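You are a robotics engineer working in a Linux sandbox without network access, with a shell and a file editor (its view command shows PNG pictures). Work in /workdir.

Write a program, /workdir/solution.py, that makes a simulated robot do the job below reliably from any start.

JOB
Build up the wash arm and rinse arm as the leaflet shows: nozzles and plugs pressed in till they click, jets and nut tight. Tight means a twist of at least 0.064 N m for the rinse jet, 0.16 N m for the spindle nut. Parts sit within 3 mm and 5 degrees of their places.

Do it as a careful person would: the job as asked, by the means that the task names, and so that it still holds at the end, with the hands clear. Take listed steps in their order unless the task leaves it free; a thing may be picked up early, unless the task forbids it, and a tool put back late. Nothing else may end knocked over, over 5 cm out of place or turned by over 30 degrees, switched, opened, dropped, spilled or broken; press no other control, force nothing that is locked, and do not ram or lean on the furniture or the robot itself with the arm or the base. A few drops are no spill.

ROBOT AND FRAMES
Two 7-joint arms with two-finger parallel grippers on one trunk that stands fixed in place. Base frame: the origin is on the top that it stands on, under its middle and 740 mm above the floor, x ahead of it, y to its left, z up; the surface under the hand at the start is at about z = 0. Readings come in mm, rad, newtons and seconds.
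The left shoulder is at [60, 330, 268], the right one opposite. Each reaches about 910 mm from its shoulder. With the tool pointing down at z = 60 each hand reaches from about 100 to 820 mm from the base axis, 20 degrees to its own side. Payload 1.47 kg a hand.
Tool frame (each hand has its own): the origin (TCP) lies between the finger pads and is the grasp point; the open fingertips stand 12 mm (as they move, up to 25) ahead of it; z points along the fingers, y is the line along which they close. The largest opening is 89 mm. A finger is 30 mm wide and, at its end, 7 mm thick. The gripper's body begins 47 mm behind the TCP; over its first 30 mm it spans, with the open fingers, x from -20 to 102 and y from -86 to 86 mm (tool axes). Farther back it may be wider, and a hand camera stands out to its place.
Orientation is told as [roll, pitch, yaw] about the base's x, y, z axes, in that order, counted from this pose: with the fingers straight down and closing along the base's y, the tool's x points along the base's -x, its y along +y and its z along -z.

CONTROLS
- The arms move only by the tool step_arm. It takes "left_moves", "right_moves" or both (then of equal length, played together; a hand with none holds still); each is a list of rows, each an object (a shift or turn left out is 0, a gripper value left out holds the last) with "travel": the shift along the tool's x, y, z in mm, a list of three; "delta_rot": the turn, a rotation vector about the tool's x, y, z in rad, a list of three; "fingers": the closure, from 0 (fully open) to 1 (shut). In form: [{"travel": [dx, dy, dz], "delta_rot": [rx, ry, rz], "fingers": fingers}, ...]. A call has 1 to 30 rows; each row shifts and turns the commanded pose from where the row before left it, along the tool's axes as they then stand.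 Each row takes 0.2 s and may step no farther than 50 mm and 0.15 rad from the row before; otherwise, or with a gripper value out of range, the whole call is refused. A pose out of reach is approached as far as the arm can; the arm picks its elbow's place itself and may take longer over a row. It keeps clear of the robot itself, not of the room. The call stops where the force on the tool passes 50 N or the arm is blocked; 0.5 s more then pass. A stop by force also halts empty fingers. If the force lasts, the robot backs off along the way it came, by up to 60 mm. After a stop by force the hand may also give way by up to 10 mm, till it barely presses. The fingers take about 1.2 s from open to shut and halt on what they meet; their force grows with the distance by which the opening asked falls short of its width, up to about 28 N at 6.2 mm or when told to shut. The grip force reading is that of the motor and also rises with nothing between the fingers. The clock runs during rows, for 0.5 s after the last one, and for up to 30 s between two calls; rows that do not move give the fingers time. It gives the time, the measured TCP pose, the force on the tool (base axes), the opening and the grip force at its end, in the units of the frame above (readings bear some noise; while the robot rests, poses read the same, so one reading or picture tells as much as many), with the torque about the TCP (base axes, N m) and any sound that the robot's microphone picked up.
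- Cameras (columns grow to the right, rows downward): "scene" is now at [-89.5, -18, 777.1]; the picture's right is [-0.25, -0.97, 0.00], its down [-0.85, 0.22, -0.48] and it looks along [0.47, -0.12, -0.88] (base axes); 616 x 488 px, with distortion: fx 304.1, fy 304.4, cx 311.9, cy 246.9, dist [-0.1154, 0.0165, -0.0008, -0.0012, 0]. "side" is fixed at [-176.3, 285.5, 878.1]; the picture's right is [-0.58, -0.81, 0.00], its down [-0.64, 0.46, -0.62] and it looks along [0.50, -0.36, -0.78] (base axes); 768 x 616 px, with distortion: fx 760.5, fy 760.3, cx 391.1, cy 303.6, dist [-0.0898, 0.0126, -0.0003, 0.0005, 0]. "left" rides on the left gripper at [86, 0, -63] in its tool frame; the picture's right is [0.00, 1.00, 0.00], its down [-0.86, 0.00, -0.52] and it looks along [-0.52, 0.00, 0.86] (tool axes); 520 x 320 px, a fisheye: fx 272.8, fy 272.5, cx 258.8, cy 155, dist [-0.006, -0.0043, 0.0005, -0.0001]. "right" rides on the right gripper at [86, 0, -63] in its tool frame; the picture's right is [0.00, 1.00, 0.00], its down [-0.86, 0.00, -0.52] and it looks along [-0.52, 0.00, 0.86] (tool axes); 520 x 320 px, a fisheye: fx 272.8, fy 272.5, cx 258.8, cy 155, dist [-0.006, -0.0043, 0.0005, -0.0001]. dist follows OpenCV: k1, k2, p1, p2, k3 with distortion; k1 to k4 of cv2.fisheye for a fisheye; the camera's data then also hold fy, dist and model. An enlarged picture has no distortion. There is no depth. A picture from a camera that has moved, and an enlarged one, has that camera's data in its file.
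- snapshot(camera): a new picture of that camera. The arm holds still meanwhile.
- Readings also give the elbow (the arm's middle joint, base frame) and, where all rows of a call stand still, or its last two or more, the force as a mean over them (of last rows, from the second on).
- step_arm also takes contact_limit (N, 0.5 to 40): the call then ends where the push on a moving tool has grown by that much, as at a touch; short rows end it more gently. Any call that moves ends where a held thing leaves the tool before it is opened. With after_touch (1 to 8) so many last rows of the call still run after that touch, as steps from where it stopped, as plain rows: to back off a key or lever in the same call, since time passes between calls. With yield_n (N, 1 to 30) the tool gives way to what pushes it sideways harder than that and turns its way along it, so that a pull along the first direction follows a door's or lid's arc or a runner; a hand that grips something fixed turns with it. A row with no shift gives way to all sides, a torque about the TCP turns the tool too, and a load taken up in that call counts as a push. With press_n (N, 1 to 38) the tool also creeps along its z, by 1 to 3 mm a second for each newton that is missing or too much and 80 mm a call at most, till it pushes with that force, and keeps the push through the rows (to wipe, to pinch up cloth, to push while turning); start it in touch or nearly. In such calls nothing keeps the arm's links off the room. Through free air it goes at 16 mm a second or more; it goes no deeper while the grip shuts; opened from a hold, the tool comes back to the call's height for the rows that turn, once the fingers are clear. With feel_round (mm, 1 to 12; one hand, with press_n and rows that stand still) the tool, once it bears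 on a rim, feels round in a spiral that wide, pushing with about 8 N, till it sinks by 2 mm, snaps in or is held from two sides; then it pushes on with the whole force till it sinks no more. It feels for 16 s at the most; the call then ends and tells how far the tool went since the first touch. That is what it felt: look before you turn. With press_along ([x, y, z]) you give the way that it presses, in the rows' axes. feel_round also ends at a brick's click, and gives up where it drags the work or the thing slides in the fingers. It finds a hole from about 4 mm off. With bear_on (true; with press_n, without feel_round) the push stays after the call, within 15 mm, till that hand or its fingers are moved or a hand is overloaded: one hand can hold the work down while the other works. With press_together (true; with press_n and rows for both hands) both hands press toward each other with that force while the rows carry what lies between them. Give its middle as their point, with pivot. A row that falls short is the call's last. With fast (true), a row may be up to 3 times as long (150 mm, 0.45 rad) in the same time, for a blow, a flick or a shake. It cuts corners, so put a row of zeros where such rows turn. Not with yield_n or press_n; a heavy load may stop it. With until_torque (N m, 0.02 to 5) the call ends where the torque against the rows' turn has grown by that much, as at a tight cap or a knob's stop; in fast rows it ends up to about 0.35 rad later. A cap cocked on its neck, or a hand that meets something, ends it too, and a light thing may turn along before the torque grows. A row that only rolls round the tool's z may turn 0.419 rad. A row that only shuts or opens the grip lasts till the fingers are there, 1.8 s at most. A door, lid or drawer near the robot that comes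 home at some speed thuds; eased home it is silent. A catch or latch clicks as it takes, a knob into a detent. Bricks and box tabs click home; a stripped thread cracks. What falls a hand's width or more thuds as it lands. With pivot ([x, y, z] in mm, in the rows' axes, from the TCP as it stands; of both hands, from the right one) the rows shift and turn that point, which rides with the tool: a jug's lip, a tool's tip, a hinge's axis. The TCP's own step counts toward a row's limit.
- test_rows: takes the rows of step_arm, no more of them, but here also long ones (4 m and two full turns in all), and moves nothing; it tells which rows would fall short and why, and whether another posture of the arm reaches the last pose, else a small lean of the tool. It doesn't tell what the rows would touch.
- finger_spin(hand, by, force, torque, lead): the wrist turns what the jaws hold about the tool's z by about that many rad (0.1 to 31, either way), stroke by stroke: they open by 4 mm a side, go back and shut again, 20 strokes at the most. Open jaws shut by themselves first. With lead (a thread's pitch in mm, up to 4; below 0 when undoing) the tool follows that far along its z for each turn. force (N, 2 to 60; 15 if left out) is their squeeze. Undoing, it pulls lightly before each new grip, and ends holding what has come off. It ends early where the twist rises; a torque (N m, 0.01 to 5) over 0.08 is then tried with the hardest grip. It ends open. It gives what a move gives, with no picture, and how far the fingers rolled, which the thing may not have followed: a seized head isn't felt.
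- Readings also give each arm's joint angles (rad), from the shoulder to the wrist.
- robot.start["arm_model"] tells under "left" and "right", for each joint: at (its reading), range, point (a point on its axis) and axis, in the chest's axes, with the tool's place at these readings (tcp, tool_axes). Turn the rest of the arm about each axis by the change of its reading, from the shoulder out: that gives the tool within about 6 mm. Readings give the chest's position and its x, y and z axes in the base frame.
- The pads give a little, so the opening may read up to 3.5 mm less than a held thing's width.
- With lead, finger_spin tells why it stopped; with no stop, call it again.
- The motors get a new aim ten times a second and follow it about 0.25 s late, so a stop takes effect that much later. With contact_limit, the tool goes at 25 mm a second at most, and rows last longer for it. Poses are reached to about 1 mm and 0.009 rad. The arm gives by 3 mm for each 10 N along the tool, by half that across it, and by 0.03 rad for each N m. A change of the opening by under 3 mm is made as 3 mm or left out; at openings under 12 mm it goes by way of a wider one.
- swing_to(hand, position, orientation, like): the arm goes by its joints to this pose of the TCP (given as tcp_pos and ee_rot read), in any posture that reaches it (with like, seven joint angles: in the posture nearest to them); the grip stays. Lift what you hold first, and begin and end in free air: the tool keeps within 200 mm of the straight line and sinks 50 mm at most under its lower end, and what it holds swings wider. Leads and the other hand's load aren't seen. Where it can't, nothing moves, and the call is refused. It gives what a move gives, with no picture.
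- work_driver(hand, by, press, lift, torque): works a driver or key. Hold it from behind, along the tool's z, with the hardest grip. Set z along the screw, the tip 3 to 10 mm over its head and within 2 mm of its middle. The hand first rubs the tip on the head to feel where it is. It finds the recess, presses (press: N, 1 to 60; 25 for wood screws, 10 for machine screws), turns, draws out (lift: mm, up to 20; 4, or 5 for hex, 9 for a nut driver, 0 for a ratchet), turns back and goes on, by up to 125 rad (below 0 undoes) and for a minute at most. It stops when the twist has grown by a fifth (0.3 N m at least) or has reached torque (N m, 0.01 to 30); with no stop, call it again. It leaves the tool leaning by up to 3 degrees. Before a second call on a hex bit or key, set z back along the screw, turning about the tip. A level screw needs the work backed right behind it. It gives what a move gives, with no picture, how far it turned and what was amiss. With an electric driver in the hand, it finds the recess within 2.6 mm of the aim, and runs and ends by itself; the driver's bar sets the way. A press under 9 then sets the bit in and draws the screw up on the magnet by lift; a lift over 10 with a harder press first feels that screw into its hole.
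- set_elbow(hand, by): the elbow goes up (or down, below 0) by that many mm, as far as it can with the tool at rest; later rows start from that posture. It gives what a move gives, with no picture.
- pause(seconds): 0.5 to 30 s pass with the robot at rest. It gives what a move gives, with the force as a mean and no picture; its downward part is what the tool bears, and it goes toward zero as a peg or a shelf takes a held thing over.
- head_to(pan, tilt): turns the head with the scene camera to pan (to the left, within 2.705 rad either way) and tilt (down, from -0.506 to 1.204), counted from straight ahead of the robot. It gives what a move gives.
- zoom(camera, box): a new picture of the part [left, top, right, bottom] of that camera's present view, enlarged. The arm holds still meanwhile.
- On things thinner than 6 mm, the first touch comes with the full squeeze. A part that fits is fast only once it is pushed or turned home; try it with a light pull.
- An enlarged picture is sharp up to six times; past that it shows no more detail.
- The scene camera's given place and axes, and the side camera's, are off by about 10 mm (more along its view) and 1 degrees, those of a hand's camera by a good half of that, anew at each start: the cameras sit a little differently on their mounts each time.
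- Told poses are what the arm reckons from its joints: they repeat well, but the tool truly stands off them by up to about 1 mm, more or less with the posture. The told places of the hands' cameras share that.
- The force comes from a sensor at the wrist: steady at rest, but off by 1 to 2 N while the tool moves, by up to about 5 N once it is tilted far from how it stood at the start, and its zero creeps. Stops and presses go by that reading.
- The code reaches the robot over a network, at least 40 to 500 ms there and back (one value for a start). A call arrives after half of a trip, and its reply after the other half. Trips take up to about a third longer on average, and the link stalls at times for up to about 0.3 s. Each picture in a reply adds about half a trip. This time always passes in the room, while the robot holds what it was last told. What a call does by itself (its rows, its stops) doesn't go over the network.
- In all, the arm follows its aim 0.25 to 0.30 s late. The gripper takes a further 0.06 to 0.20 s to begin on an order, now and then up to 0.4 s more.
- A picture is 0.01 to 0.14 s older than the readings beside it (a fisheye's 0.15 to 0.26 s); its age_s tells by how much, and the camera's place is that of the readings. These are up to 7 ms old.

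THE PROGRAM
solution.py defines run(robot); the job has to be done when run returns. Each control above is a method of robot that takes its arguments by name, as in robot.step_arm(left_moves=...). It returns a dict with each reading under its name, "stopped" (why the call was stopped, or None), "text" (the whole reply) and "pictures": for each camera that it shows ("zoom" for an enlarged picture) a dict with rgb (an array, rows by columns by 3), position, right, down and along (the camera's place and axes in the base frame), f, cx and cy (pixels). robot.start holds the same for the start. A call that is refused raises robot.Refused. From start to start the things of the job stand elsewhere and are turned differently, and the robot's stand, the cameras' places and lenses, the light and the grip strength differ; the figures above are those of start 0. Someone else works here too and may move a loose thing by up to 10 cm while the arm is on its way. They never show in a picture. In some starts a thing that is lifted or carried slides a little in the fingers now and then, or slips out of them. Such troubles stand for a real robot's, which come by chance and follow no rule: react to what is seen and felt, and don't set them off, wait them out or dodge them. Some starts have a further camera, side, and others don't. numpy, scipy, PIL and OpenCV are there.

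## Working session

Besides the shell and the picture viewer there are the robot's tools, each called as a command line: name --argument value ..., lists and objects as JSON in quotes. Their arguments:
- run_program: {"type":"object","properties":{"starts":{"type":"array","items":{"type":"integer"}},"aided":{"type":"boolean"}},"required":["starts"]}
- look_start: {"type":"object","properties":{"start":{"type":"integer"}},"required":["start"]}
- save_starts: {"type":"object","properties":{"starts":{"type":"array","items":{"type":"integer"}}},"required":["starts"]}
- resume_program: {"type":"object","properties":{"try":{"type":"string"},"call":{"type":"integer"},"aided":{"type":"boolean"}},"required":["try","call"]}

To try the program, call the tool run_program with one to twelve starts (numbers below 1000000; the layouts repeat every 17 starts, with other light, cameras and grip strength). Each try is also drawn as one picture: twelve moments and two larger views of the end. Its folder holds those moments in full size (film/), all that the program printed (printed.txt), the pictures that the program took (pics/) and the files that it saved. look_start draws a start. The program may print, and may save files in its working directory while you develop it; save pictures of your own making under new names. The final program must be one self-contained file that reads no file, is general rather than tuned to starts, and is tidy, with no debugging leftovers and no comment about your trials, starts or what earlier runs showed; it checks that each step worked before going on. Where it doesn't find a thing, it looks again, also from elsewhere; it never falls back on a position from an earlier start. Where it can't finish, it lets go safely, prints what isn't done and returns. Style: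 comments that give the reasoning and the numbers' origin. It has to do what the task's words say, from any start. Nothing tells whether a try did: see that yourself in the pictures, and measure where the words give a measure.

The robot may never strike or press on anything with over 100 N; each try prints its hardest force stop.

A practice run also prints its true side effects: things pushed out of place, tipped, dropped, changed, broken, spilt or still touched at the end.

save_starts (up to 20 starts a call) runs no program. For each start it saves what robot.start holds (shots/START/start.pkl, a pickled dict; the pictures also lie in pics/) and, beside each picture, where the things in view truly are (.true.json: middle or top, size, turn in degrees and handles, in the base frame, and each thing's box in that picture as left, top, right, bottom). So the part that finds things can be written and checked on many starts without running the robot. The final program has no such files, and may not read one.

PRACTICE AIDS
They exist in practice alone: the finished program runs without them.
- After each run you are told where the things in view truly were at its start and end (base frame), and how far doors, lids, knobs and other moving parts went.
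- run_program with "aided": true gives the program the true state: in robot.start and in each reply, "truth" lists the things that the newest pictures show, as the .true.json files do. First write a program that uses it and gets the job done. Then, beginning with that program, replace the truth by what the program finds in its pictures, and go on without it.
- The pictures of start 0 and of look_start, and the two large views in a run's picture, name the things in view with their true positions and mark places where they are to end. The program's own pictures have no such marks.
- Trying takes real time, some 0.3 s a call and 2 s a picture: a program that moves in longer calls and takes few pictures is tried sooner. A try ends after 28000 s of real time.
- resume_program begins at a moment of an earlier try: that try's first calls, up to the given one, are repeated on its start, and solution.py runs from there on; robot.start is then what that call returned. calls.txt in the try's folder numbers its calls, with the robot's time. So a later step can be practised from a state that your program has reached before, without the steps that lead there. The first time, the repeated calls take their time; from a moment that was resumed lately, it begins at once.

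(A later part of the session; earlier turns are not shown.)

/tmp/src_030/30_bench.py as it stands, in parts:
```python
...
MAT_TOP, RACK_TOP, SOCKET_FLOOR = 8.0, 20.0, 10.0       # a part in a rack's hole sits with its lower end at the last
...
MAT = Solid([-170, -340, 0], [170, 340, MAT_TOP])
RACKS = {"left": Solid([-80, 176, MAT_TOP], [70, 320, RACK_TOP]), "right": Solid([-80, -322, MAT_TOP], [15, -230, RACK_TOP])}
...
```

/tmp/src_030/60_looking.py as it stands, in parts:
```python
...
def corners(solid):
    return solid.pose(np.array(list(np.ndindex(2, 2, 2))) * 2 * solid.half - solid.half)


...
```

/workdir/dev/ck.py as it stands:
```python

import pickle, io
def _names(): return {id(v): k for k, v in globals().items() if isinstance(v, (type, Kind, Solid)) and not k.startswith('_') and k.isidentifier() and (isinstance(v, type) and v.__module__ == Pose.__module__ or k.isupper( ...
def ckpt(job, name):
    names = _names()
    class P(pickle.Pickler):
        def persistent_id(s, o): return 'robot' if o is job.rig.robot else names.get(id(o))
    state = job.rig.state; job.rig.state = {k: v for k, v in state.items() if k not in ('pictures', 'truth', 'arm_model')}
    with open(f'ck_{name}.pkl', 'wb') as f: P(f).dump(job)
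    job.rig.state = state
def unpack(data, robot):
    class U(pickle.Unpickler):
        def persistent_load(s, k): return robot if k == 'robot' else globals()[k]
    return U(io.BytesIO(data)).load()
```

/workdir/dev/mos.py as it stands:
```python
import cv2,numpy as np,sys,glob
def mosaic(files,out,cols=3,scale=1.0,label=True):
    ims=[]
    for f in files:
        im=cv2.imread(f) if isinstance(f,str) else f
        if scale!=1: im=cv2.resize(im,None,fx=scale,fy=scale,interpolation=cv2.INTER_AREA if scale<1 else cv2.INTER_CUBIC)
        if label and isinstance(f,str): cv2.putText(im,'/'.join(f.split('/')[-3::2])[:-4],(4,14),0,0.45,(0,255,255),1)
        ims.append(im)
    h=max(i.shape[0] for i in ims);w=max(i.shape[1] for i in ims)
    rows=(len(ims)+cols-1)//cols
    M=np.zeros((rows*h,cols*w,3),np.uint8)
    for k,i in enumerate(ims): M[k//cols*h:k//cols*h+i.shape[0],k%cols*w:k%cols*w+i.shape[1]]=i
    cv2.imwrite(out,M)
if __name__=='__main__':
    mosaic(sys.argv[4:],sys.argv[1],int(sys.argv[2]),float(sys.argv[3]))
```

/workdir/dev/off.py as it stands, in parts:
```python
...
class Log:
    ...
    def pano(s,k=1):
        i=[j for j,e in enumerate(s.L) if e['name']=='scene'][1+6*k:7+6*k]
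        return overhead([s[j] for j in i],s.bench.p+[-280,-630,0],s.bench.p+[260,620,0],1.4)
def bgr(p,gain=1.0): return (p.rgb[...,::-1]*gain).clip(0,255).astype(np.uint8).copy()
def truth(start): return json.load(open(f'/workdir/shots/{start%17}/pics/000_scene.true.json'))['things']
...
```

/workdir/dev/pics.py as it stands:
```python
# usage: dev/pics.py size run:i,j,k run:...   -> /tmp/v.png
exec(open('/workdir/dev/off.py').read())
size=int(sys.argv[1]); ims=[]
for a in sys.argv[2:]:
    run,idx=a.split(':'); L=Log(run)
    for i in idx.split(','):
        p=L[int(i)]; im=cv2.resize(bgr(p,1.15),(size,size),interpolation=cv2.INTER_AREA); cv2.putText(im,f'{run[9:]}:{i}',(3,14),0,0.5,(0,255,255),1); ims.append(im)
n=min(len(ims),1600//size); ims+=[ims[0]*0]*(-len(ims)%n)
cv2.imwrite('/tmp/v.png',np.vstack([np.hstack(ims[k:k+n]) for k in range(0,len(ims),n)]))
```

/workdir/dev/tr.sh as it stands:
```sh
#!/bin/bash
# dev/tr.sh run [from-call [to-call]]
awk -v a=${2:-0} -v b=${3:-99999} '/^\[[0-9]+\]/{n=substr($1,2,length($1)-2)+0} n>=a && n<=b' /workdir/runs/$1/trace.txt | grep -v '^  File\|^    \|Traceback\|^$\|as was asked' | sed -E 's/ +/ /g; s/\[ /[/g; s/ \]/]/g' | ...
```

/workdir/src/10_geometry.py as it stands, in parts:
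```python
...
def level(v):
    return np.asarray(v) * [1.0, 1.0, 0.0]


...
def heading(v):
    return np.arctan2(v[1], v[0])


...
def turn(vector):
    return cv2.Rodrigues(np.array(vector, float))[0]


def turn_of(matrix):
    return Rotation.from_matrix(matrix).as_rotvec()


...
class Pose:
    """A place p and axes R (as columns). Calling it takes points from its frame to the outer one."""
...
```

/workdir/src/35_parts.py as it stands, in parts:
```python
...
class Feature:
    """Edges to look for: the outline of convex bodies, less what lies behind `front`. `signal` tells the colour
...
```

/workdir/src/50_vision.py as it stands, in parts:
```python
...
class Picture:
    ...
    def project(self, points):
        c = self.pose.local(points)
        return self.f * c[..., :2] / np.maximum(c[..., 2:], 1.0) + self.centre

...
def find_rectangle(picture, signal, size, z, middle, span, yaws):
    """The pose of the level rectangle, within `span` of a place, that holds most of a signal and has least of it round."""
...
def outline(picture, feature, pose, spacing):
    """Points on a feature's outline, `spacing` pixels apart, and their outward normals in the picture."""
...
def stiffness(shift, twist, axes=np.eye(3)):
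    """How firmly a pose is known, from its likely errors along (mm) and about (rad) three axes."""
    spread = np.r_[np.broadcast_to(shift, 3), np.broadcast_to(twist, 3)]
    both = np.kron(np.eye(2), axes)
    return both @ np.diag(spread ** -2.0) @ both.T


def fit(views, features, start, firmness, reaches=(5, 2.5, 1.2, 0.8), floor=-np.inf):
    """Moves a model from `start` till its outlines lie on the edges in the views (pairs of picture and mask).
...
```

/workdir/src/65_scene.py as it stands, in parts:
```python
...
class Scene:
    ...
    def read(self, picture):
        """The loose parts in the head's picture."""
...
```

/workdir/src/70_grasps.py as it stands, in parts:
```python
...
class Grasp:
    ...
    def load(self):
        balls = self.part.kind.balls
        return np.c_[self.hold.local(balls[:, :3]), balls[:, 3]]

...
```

View /tmp/v.png

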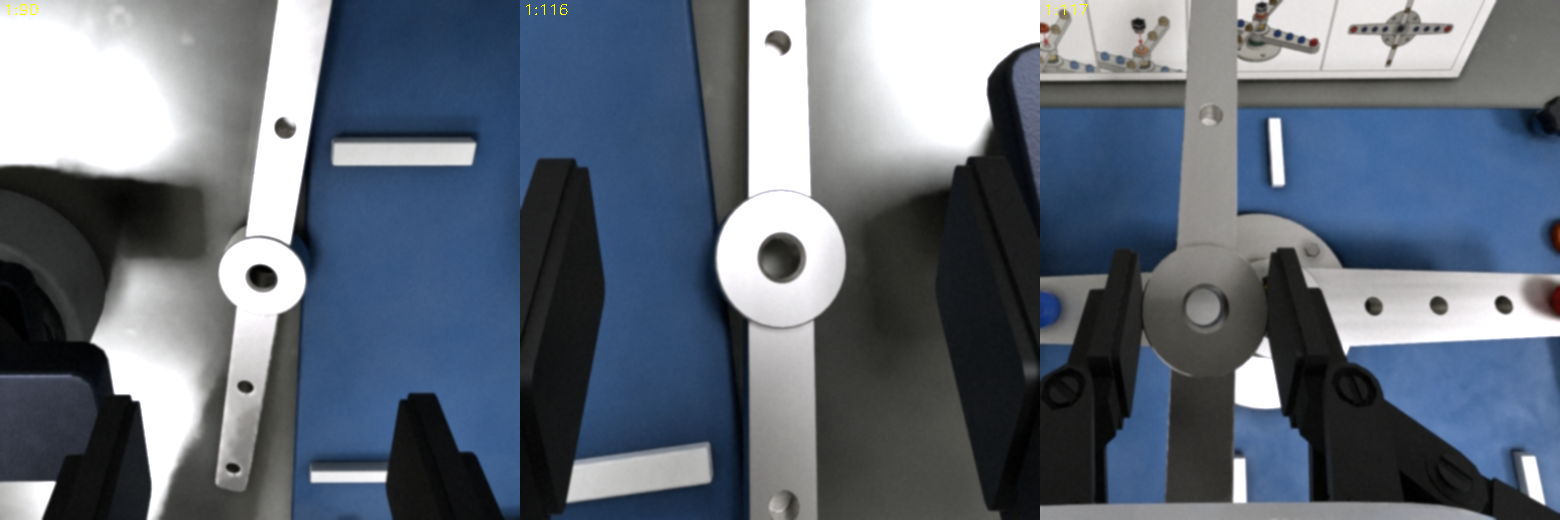

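```bash
cd /workdir; cat > /tmp/a.py <<'E'
exec(open('/workdir/dev/off.py').read())
for s in range(17):
    T=truth(s); print(s,[(t['name'],t['centre'],t.get('yaw')) for t in T if t['name'].startswith(('mani','mat','work','pad')) or 'mani' in t['name']], set(t['name'] for t in T) if s==0 else '')
E
python3 /tmp/a.py; grep -h "bench \|head \|refit manifold.*pic [0-9]" runs/031_start*/trace.txt | cut -c1-130; W=200 dev/tr.sh 031_start8 893 1100 | cut -c1-150 | grep -v survey
```

```text
0 [('arm manifold', [370.0, -100.0, 77.0], -90.0)] {'seal ring', 'end plug', 'rinse arm', 'arm manifold', 'wash nozzle', 'bearing bush', 'wash arm', 'spacer sleeve', 'top washer', 'thrust washer'}
1 [('arm manifold', [320.0, 50.0, 77.0], -90.0)] 
2 [('arm manifold', [320.0, -50.0, 77.0], -90.0)] 
3 [('arm manifold', [370.0, 0.0, 77.0], -90.0)] 
4 [('arm manifold', [304.0, -63.0, 77.0], 175.0)] 
5 [('arm manifold', [370.0, 50.0, 77.0], -90.0)] 
6 [('arm manifold', [370.0, -50.0, 77.0], -90.0)] 
7 [('arm manifold', [320.0, 0.0, 77.0], -90.0)] 
8 [('arm manifold', [370.0, 0.0, 77.0], -90.0)] 
9 [('arm manifold', [370.0, 0.0, 77.0], -90.0)] 
10 [('arm manifold', [320.0, 50.0, 77.0], -90.0)] 
11 [('arm manifold', [370.0, 0.0, 77.0], -90.0)] 
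12 [('arm manifold', [370.0, 50.0, 77.0], -90.0)] 
13 [('arm manifold', [370.0, -50.0, 77.0], -90.0)] 
14 [('arm manifold', [370.0, 0.0, 77.0], -90.0)] 
15 [('arm manifold', [370.0, 0.0, 77.0], -90.0)] 
16 [('arm manifold', [320.0, -50.0, 77.0], -90.0)] 
[54] bench [320.56  50.39   0.  ] 0.0017557896314455144 0.5423981960306037
[60] head [-4.4   6.14  7.81] [-1.7   0.56 -0.08] 0.701654797996934 [0.91 0.88 0.8 ]
[75]   refit manifold[320.2  50.5   0. ] t0 a0 s0.79 by [ 0.55 -0.42  0.  ] [ 0.02 -0.09  0.37] 0.83 pic 25
[104]   refit manifold[320.7  50.1   0. ] t0 a1 s0.83 by [ 1.45  0.06 -0.  ] [ 0.   0.  -0.1] 0.97 pic 30
[169]   refit manifold[322.2  50.2   0. ] t0 a1 s0.83 by [-2.52  0.12 -0.  ] [-0.   -0.   -0.39] 0.93 pic 35
[320]   refit manifold[319.6  50.3   0. ] t0 a0 s0.83 by [1.67 0.86 0.  ] [ 0.    0.   -0.25] 0.77 pic 67
[362]   refit manifold[321.3  51.2   0. ] t0 a-0 s0.83 by [-0.78  0.16  0.  ] [ 0.  0. -0.] 0.91 pic 72
[552]   refit manifold[320.5  51.3   0. ] t0 a-0 s0.83 by [ 0.1  -0.11 -0.  ] [0.02 0.01 0.26] 0.83 pic 88
[643]   refit manifold[320.6  51.2   0. ] t0 a0 s0.83 by [ 1.73 -1.88 -0.  ] [ 0.   0.  -0.1] 0.9 pic 117
[811]   refit manifold[322.4  49.3   0. ] t0 a0 s0.83 by [0. 0. 0.] [0. 0. 0.] 0.0 pic 130
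[851]   refit manifold[322.4  49.3   0. ] t0 a0 s0.83 by [-1.74  1.64  0.  ] [0.   0.   0.01] 1.0 pic 135
[55] bench [319.96  49.87   0.  ] -0.0017994099571476685 0.04222901637410814
[61] head [-5.92  9.71 -4.77] [ 0.42 -0.01  0.34] 0.7052637804786837 [0.91 0.92 0.87]
[73]   refit manifold[319.5  49.9   0. ] t0 a0 s0.81 by [ 0.74 -0.07  0.  ] [-0.   -0.09 -1.15] 0.78 pic 25
[102]   refit manifold[320.2  49.9   0. ] t0 a-1 s0.78 by [ 0.91 -0.26 -0.  ] [0.   0.   0.29] 0.92 pic 30
[143]   refit manifold[321.1  49.6   0. ] t0 a-0 s0.78 by [-0.3   0.74 -0.  ] [ 0.   -0.    0.33] 0.94 pic 35
[299]   refit manifold[320.8  50.3   0. ] t0 a-0 s0.78 by [-0.5  -0.35 -0.  ] [ 0.    0.   -0.09] 0.66 pic 57
[54] bench [369.49  -0.41   0.  ] -0.0014358699697780695 -0.6663288299157557
[60] head [-0.33  2.65 14.35] [-0.04 -0.5   0.83] 0.6777116385699656 [0.95 0.92 0.83]
[75]   refit manifold[369.1  -0.1   0. ] t0 a0 s0.80 by [-0.35 -0.42  0.  ] [ 0.08  0.13 -0.09] 0.77 pic 25
[100]   refit manifold[368.8  -0.5   0. ] t0 a0 s0.77 by [0.63 0.06 0.  ] [ 0.   -0.    0.01] 0.98 pic 30
[190]   refit manifold[369.4  -0.4   0. ] t0 a0 s0.77 by [ 0.51 -0.42  0.  ] [ 0.   -0.   -0.14] 0.96 pic 53
[312]   refit manifold[369.9  -0.8   0. ] t0 a0 s0.77 by [-1.01  0.48 -0.  ] [ 0.    0.   -0.38] 0.85 pic 73
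[389]   refit manifold[368.9  -0.4   0. ] t0 a-0 s0.77 by [-0.57  0.03  0.  ] [ 0.   -0.    0.24] 0.78 pic 82
[527]   refit manifold[368.3  -0.3   0. ] t0 a-0 s0.77 by [ 0.28 -0.19  0.  ] [-0.01 -0.01  0.01] 0.71 pic 93
[627]   refit manifold[368.6  -0.5   0. ] t0 a-0 s0.77 by [ 0.61  0.16 -0.  ] [-0.02  0.    0.24] 0.72 pic 115
[55] bench [320.23   0.09   0.  ] 0.0014317954681477563 -0.5932991078515215
[61] head [ 4.09 45.68 -6.44] [ 4.39 -0.03 -0.97] 0.48501226747516335 [0.9  0.85 0.81]
[76]   refit manifold[319.4  -8.   -0. ] t0 a0 s0.60 by [ 0.83  8.73 -0.01] [ 0.   -0.19  0.17] 0.8 pic 25
[107]   refit manifold[320.2   0.8  -0. ] t0 a0 s0.80 by [ 0.49 -1.25 -0.  ] [ 0. -0.  0.] 0.98 pic 30
[149]   refit manifold[320.7  -0.5  -0. ] t0 a0 s0.80 by [-0.62  0.53 -0.  ] [-0.   -0.   -0.35] 0.92 pic 35
[363]   refit manifold[320.1   0.1  -0. ] t0 a-0 s0.80 by [0.25 0.13 0.  ] [ 0.   -0.   -0.09] 0.72 pic 79
[403]   refit manifold[320.3   0.2  -0. ] t0 a-0 s0.80 by [-0.18  0.69  0.  ] [ 0.01 -0.02  0.02] 0.93 pic 84
[498]   refit manifold[320.1   0.9  -0. ] t0 a-0 s0.80 by [-0.59 -0.68  0.  ] [-0.    0.   -0.12] 0.9 pic 102
[696]   refit manifold[319.6   0.2  -0. ] t0 a-0 s0.80 by [-0.15  0.45  0.  ] [-0.    0.03  0.01] 0.64 pic 122
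[838]   refit manifold[319.4   0.6  -0. ] t0 a-0 s0.80 by [ 1.09  0.23 -0.  ] [0.01 0.01 0.04] 0.78 pic 175
[998]   refit manifold[320.5   0.9  -0. ] t0 a-0 s0.80 by [0. 0. 0.] [0. 0. 0.] 0.0 pic 188
[1033]   refit manifold[320.5   0.9  -0. ] t0 a-0 s0.80 by [0. 0. 0.] [0. 0. 0.] 0.0 pic 193
[53] bench [369.83  -0.3    0.  ] 0.002984753023875797 0.18682203507069062
[59] head [ 6.77 18.49  2.5 ] [ 0.83 -0.43  0.79] 0.6976561896532304 [0.95 0.93 0.85]
[71]   refit manifold[369.4  -0.2   0. ] t0 a1 s0.81 by [ 1.5  -0.04 -0.  ] [-0.07  0.14 -3.03] 0.62 pic 25
[95]   refit manifold[370.9  -0.2  -0. ] t0 a-2 s0.62 by [-0.45 -1.16  0.  ] [0. 0. 0.] 1.0 pic 30
[134]   refit manifold[370.4  -1.4  -0. ] t0 a-2 s0.62 by [-1.6   2.12  0.  ] [-0.   -0.    0.53] 0.86 pic 35
[238]   refit manifold[368.9   0.7  -0. ] t0 a-2 s0.62 by [ 1.76 -1.45  0.  ] [-0.   -0.    0.03] 0.71 pic 50
[275]   refit manifold[370.6  -0.7  -0. ] t0 a-2 s0.62 by [-0.2  -0.43  0.  ] [-0.02  0.01 -0.09] 0.77 pic 55
[537]   refit manifold[370.4  -1.2  -0. ] t0 a-2 s0.62 by [-0.83  1.92  0.  ] [-0.01 -0.    0.  ] 0.76 pic 96
[581]   refit manifold[369.6   0.8  -0. ] t0 a-2 s0.62 by [-1.19 -0.61 -0.  ] [-0.   -0.01  0.32] 0.75 pic 101
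[832]   refit manifold[368.4   0.2  -0. ] t0 a-2 s0.62 by [ 4.07 -1.74 -0.  ] [-0.   -0.   -0.01] 0.92 pic 125
[872]   refit manifold[372.5  -1.6  -0. ] t0 a-2 s0.62 by [ 0.53  1.47 -0.  ] [-0. -0.  0.] 0.97 pic 130
[893] STOP finger_spin the twist at the wrist rose to the torque asked for
[893] spin 3.142 4 [-2.89 0.81 -0.49] to go 26.515041996297857
[904] refit manifold[373. -0.1 -0.] t0 a-2 s0.62 by [-3.65 -0.55 -0.] [-0.07 -0.01 0.13] 0.8 pic -1
[904] swing rinse[374.3 -0.1 115.6] t0 a-2 s0.75 0.06661523138125164 0.7570873954635239
[904] swing wash[369.5 -0.3 69.3] t0 a89 s0.86 0.6865268698282838 0.8615234150640146
[904] take right wash[369.5 -0.3 69.3] t0 a90 s0.86 lean 0.0 (0, 0, 35.7) spot [-178. 0. 18.04] 55.7 3.44
[908] refit wash[369.5 -0.3 69.3] t0 a90 s0.86 by [4.34 -1.39 -0.12] [-0.22 0.45 -0.58] 0.58 pic 137
[910] touched False False -0.13 [-0.51 0.41 -0.13]
[912] grip 36.0 35.7 28.1 [0.54 0.71 0.11]
[912] swivel [0.23 -0.44 -1.2]
[924] refit manifold[373. -0.1 -0.] t0 a-2 s0.62 by [-3.67 -0.58 -0.] [-0.07 -0. 0.13] 0.82 pic -1
[924] swing rinse[374.3 -0.1 115.6] t0 a-2 s0.75 -0.4781745565428744 0.7746001771894305
[924] swing wash[373.9 -1.7 69.2] t0 a88 s0.86 1.7953619301759056 0.8785973327213475
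[924] take right wash[373.9 -1.7 69.2] t0 a90 s0.86 lean 0.0 (0, 0, 35.7) spot [-178. 0. 18.04] 55.7 3.4
[927] refit wash[373.9 -1.7 69.2] t0 a90 s0.86 by [1.44 -0.09 -0.03] [-0.72 0.1 -1.94] 0.75 pic 144
[931] touched False False 0.3 [0.04 -0.44 0.4]
[933] grip 36.0 35.7 28.1 [0.9 0.45 0.31]
[933] swivel [0.71 -0.11 0.15]
[945] refit manifold[373. -0.1 -0.] t0 a-2 s0.62 by [-3.62 -0.61 -0.] [-0.08 -0.01 0.13] 0.8 pic -1
[945] swing rinse[374.3 -0.1 115.6] t0 a-2 s0.75 0.02159980167830889 0.7842381208524558
[945] swing wash[375.3 -1.8 69.1] t0 a88 s0.86 2.45688212790897 0.8700096113432851
[945] take right wash[375.3 -1.8 69.1] t0 a91 s0.86 lean 0.0 (0, 0, 35.7) spot [-178. 0. 18.04] 55.7 3.41
[948] refit wash[375.3 -1.8 69.1] t0 a91 s0.86 by [1.65 0.93 0.45] [-0.31 -0.21 -2.72] 0.84 pic 151
[950] touched False False -0.37 [0.17 -0.15 -0.37]
[952] grip 36.0 35.7 27.2 [0.67 0.46 0.19]
[952] swivel [0.31 0.21 0.27]
[955] TROUBLE None Trouble("the arms don't stay in line") None
[965] refit manifold[373. -0.1 -0.] t0 a-2 s0.62 by [-3.66 -0.59 -0.] [-0.07 -0. 0.12] 0.8 pic -1
[965] swing rinse[374.3 -0.1 115.6] t0 a-2 s0.75 0.3133902078994513 0.7297691308192896
[965] swing wash[377. -0.9 69.6] t0 a88 s0.86 4.216176057220811 0.31224819131265014
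[971] refit manifold[373. -0.1 -0.] t0 a-2 s0.62 by [-3.65 -0.6 -0.] [-0.07 -0. 0.12] 0.8 pic -1
[971] swing rinse[374.3 -0.1 115.6] t0 a-2 s0.75 0.32106810365809835 0.7419807176709682
[971] swing wash[377. -0.9 69.6] t0 a88 s0.86 4.224400479003937 0.3111981317900032
[971] END t 1757.4 real 3605 cpu 76
```

```bash
cd /workdir; cat > /tmp/h.py <<'E'
exec(open('/workdir/dev/off.py').read())
features = [Feature([corners(MAT)], bluish, 8)] + [Feature([corners(rack)], not_bluish, 3) for rack in RACKS.values()]
def trial(run,show=False):
    L=Log(run); 
    i=[j for j,e in enumerate(L.L) if e['name']=='scene'][1]; bench=Pose(*L.L[i]['bench']); L.bench=bench
    picture=L.pano(0)
    mat = find_rectangle(picture, bluish, 2 * MAT.half[:2], MAT_TOP, bench.p, 50, np.radians(np.arange(-4, 4.1, 0.5)) + heading(bench.x))
    start=Pose(level(mat.p), mat.R); views=[(picture, picture.hidden)]
    seen, share, _ = fit(views, features, start, stiffness(15, 0.03), (12, 8, 4, 2, 1.5, 1.5))
    print(run,'start',start.p-bench.p,'%.3f'%heading(start.x),'seen',seen.p-bench.p,turn_of(seen.R)*100,'%.2f'%share)
    return L,picture,start,seen,views,bench
if __name__=='__main__':
    L,picture,start,seen,views,bench=trial('031_start7')
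    im=bgr(picture,1.2)
    for pose,col in ((start,(0,255,255)),(seen,(255,0,255))):
        for f in features:
            X,n=outline(picture,f,pose,5)
            for u,v in picture.project(X).round().astype(int):
                if 0<=u<im.shape[1] and 0<=v<im.shape[0]: im[v,u]=col; im[v,u-1]=col; im[v-1,u]=col
    cv2.imwrite('/tmp/v.png',im[:,300:1450])
    rng=np.random.default_rng(0)
    for k in range(12):
        s=Pose(start.p+rng.normal(size=3)*[3,3,10],turn(rng.normal(size=3)*[0.015,0.015,0.003])@start.R)
        p,sh,_=fit(views,features,s,stiffness(15,0.03),(12,8,4,2,1.5,1.5)); print(p.p-bench.p,turn_of(p.R)*100,round(sh,2))
E
python3 /tmp/h.py
```

```text
031_start7 start [12.06  7.91  0.  ] -0.007 seen [10.01  3.46 -4.18] [ 0.42  4.39 -0.74] 0.49
[10.02  3.41 -4.21] [ 0.46  4.37 -0.71] 0.48
[10.02  3.4  -4.2 ] [ 0.46  4.37 -0.71] 0.49
[ 18.81  -4.17 -20.14] [ 0.93  1.48 -0.54] 0.73
[ 9.97  3.43 -4.17] [ 0.45  4.33 -0.73] 0.49
[ 18.73  -4.21 -20.08] [ 0.98  1.44 -0.5 ] 0.73
[10.04  3.4  -4.22] [ 0.49  4.38 -0.69] 0.48
[15.79 -7.86  0.16] [ 9.48 -3.91  1.76] 0.37
[10.05  3.43 -4.22] [ 0.44  4.42 -0.71] 0.48
[12.63  5.71 -4.05] [-1.38  4.49 -0.74] 0.44
[ 9.95  3.46 -4.16] [ 0.42  4.32 -0.76] 0.49
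[16.66  0.1   5.89] [ 4.72 -9.72  0.99] 0.41
[12.87  6.29 -4.06] [-2.11  5.51 -1.42] 0.45
```

View /tmp/v.png

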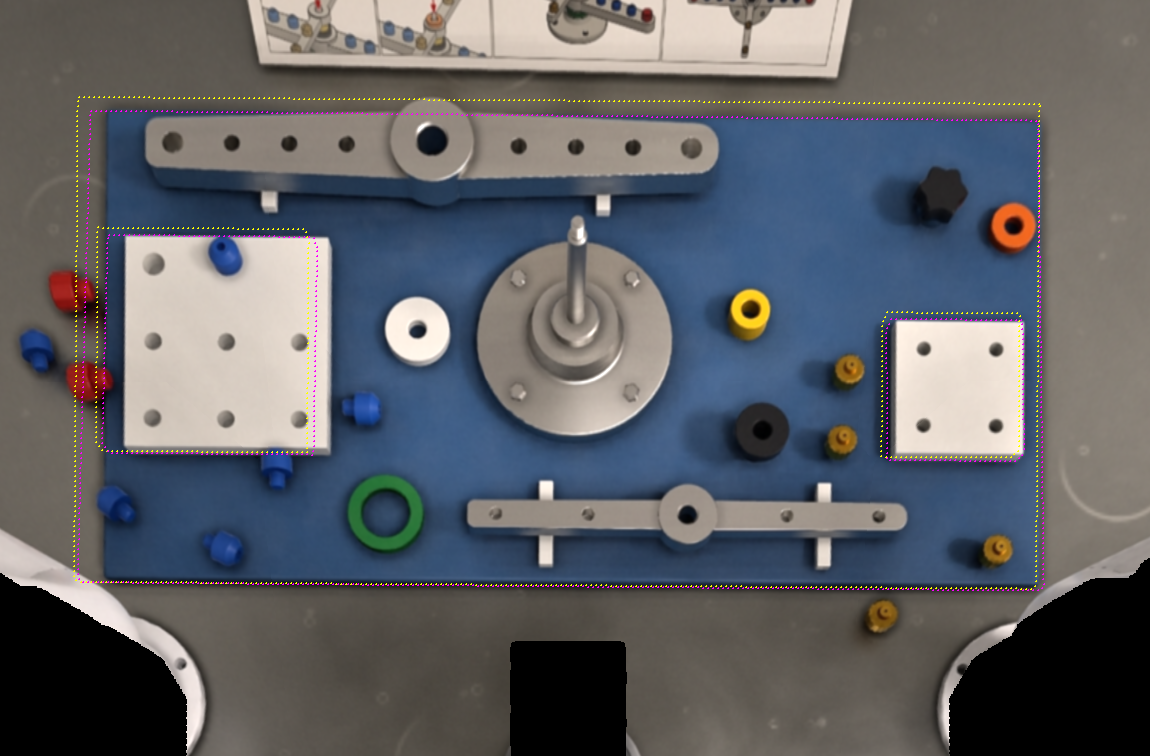

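```bash
cd /workdir; W=210 dev/tr.sh 031_start10 285 378 | cut -c1-210; python3 dev/pics.py 400 031_start10:57,58,59,72; python3 - <<'E'
import pickle
L=pickle.load(open('/workdir/runs/031_start10/log.pkl','rb'))
for i in (56,57,58,59,60,66,72,73):
    t=L[i]['truth']
    print(i,L[i]['call'],L[i]['name'],[ (x) for x in (t or []) if 'wash arm' in x['name']])
E
```

```text
[287] touched False False -0.13 [0.25 -0.42 -0.13]
[289] grip 58.0 58 27.8 [1.62 -0.68 0.04]
[292] swing off left [0.1 0.04 0.07 2.47 1.05 0.81 -2.24] -> [0.52 -0.01 -0.27 2.25 0.91 1.13 -1.13] got [0.15 -0.01 0.11 2.25 0.92 1.13 -1.13]
[299] in hand [0.37 0.08 0.24] [0.01 1.37 0.01] 0.29 w 58.0 pic 57
[299] slid? [-8.11 -0.38 10.67] [0.31 0.53 -0.39] 0.5
[299] refit manifold[320.8 50.3 0.] t0 a-0 s0.78 by [-0.5 -0.35 -0.] [0. 0. -0.09] 0.66 pic 57
[301] lower 130.1 -> 96.4 False [-0.42 0.7 96.24] [0.13 -0.44 0.08]
[303] lower 95.6 -> 6 True [-0.02 -0.7 16.04] [0.33 -0.24 -0.22]
[304] bear 4 [320.1 47.3 99.8] [-0.13 0.21 2.58]
[305] bear 6.6 [320. 47.4 99.8] [1.09 -0.3 8.11]
[306] bear 10 [320. 47.4 99.8] [0.5 0.31 11.02]
[307] bear 10 [320. 47.4 99.8] [-0.9 -0.04 8.71]
[308] bear 0 [319.9 47.6 99.9] [0.05 -0.41 0.58]
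[308] TROUBLE wash arm Trouble("the wash arm doesn't go down the spindle") None
[310] put down at [105.72 470.26 13.]
[315] in hand [0.1 0. 0.24] [0. 0.46 -0.01] 0.21 w 58.0 pic 58
[315] slid? [-13.36 -0.16 16.11] [0.03 -7.34 -0.07] 0.55
[316] lower 80.0 -> 8 True [-0.27 -0.36 47.44] [-0.33 -0.69 0.15]
[320] refit wash[105.7 470.3 13.] t0 a30 s0.86 by [-0.22 -0.02 0.] [0. -0.01 -1.39] 0.1 pic 59
[320] in recovery: Trouble("the wash arm isn't where it should be")
[331] refit manifold[320.3 50. 0.] t0 a-0 s0.78? by [-0.38 -0.09 0.] [-0.07 -0.55 0.13] 0.85 pic -1
[331] survey manifold[320.3 50. 0.] t0 a-0 s0.78? [wash[160.5 -28.9 21.8] t5 a93 s0.24?, rinse[484.7 221.4 21.6] t1 a90 s0.42?, spacer[239.6 155.1 16.] t0 a40 s0.97, top[285. -346.5 4.] t0 a0 s0.91?, bush[239.6
[331] in recovery: NoWay('neither hand has a view of this place')
[339] refit manifold[320.3 50. 0.] t0 a-0 s0.78 by [-0.38 -0.09 0.] [-0.07 -0.56 0.13] 0.85 pic -1
[339] survey manifold[320.3 50. 0.] t0 a-0 s0.78 [wash[160.4 -28.9 21.8] t5 a93 s0.24?, rinse[484.5 223.7 21.9] t1 a90 s0.42?, spacer[239.6 155.1 16.] t0 a40 s0.97, top[285. -346.5 4.] t0 a0 s0.90?, bush[239.6 
[346] on seat? [-0.15 -0.36 76.66] wash[320.2 49.6 145.7] t0 a90 s0.17? True pic 72
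[348] take right jet[252.1 -126.2 22.1] t0 a-0 s0.84 lean 0.0 (0, 0, 21) spot [0. 0. 12.] 33 1.04
[352] refit jet[252.1 -126.2 22.1] t0 a-0 s0.84 by [0.2 -0.32 -0.] [0.01 -0. -0.38] 0.91 pic 74
[355] touched True True -1.4 [0.22 -0.59 -1.7]
[357] grip 20.4 21 27.9 [-0.8 0.99 1.69]
[359] put down at [404.75 -70.28 22.]
[362] in hand [-0.35 -0.06 -0.37] [-0.01 -0.26 0.] 0.97 w 20.4 pic 75
[363] lower 59.7 -> 8 False [0.15 0.28 8.3] [-0.12 0.3 0.13]
[364] lower 8.3 -> -6 True [0.15 0.38 -1.1] [-0.02 0.2 0.53]
[369] refit jet[404.7 -70.3 22.] t0 a-36 s0.84 by [0.47 0.38 -0.] [0. -0.02 0.3] 0.86 pic 76
[376] refit wash[160.4 -28.9 21.8] t5 a93 s0.24? by [-0.86 -2.16 1.18] [0.45 0.95 0.04] 0.14 pic 77
[376] TROUBLE wash arm Trouble("the wash arm isn't where it was seen") None
56 284 left [{'name': 'wash arm', 'centre': [445.0, 150.0, 29.0], 'size': [396.0, 58.0, 26.0], 'yaw': -90.0, 'tilt': 0, 'foot_top_z': [16.0, 42.0]}]
57 299 left [{'name': 'wash arm', 'centre': [276.0, 52.0, 183.0], 'size': [396.0, 58.0, 26.0], 'yaw': 91.0, 'tilt': 2, 'foot_top_z': [164.0, 202.0]}]
58 315 left [{'name': 'wash arm', 'centre': [105.0, 470.0, 74.0], 'size': [396.0, 58.0, 26.0], 'yaw': -148.0, 'tilt': 1, 'foot_top_z': [60.0, 89.0]}]
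59 320 left [{'name': 'wash arm', 'centre': [95.0, 478.0, 13.0], 'size': [396.0, 58.0, 26.0], 'yaw': -149.0, 'tilt': 0, 'foot_top_z': [0.0, 26.0]}]
60 326 scene [{'name': 'wash arm', 'centre': [95.0, 478.0, 13.0], 'size': [396.0, 58.0, 26.0], 'yaw': -149.0, 'tilt': 0, 'foot_top_z': [0.0, 26.0]}]
66 334 scene [{'name': 'wash arm', 'centre': [95.0, 478.0, 13.0], 'size': [396.0, 58.0, 26.0], 'yaw': -149.0, 'tilt': 0, 'foot_top_z': [0.0, 26.0]}]
72 343 left [{'name': 'wash arm', 'centre': [95.0, 478.0, 13.0], 'size': [396.0, 58.0, 26.0], 'yaw': -149.0, 'tilt': 0, 'foot_top_z': [0.0, 26.0]}]
73 346 left [{'name': 'wash arm', 'centre': [95.0, 478.0, 13.0], 'size': [396.0, 58.0, 26.0], 'yaw': -149.0, 'tilt': 0, 'foot_top_z': [0.0, 26.0]}]
```

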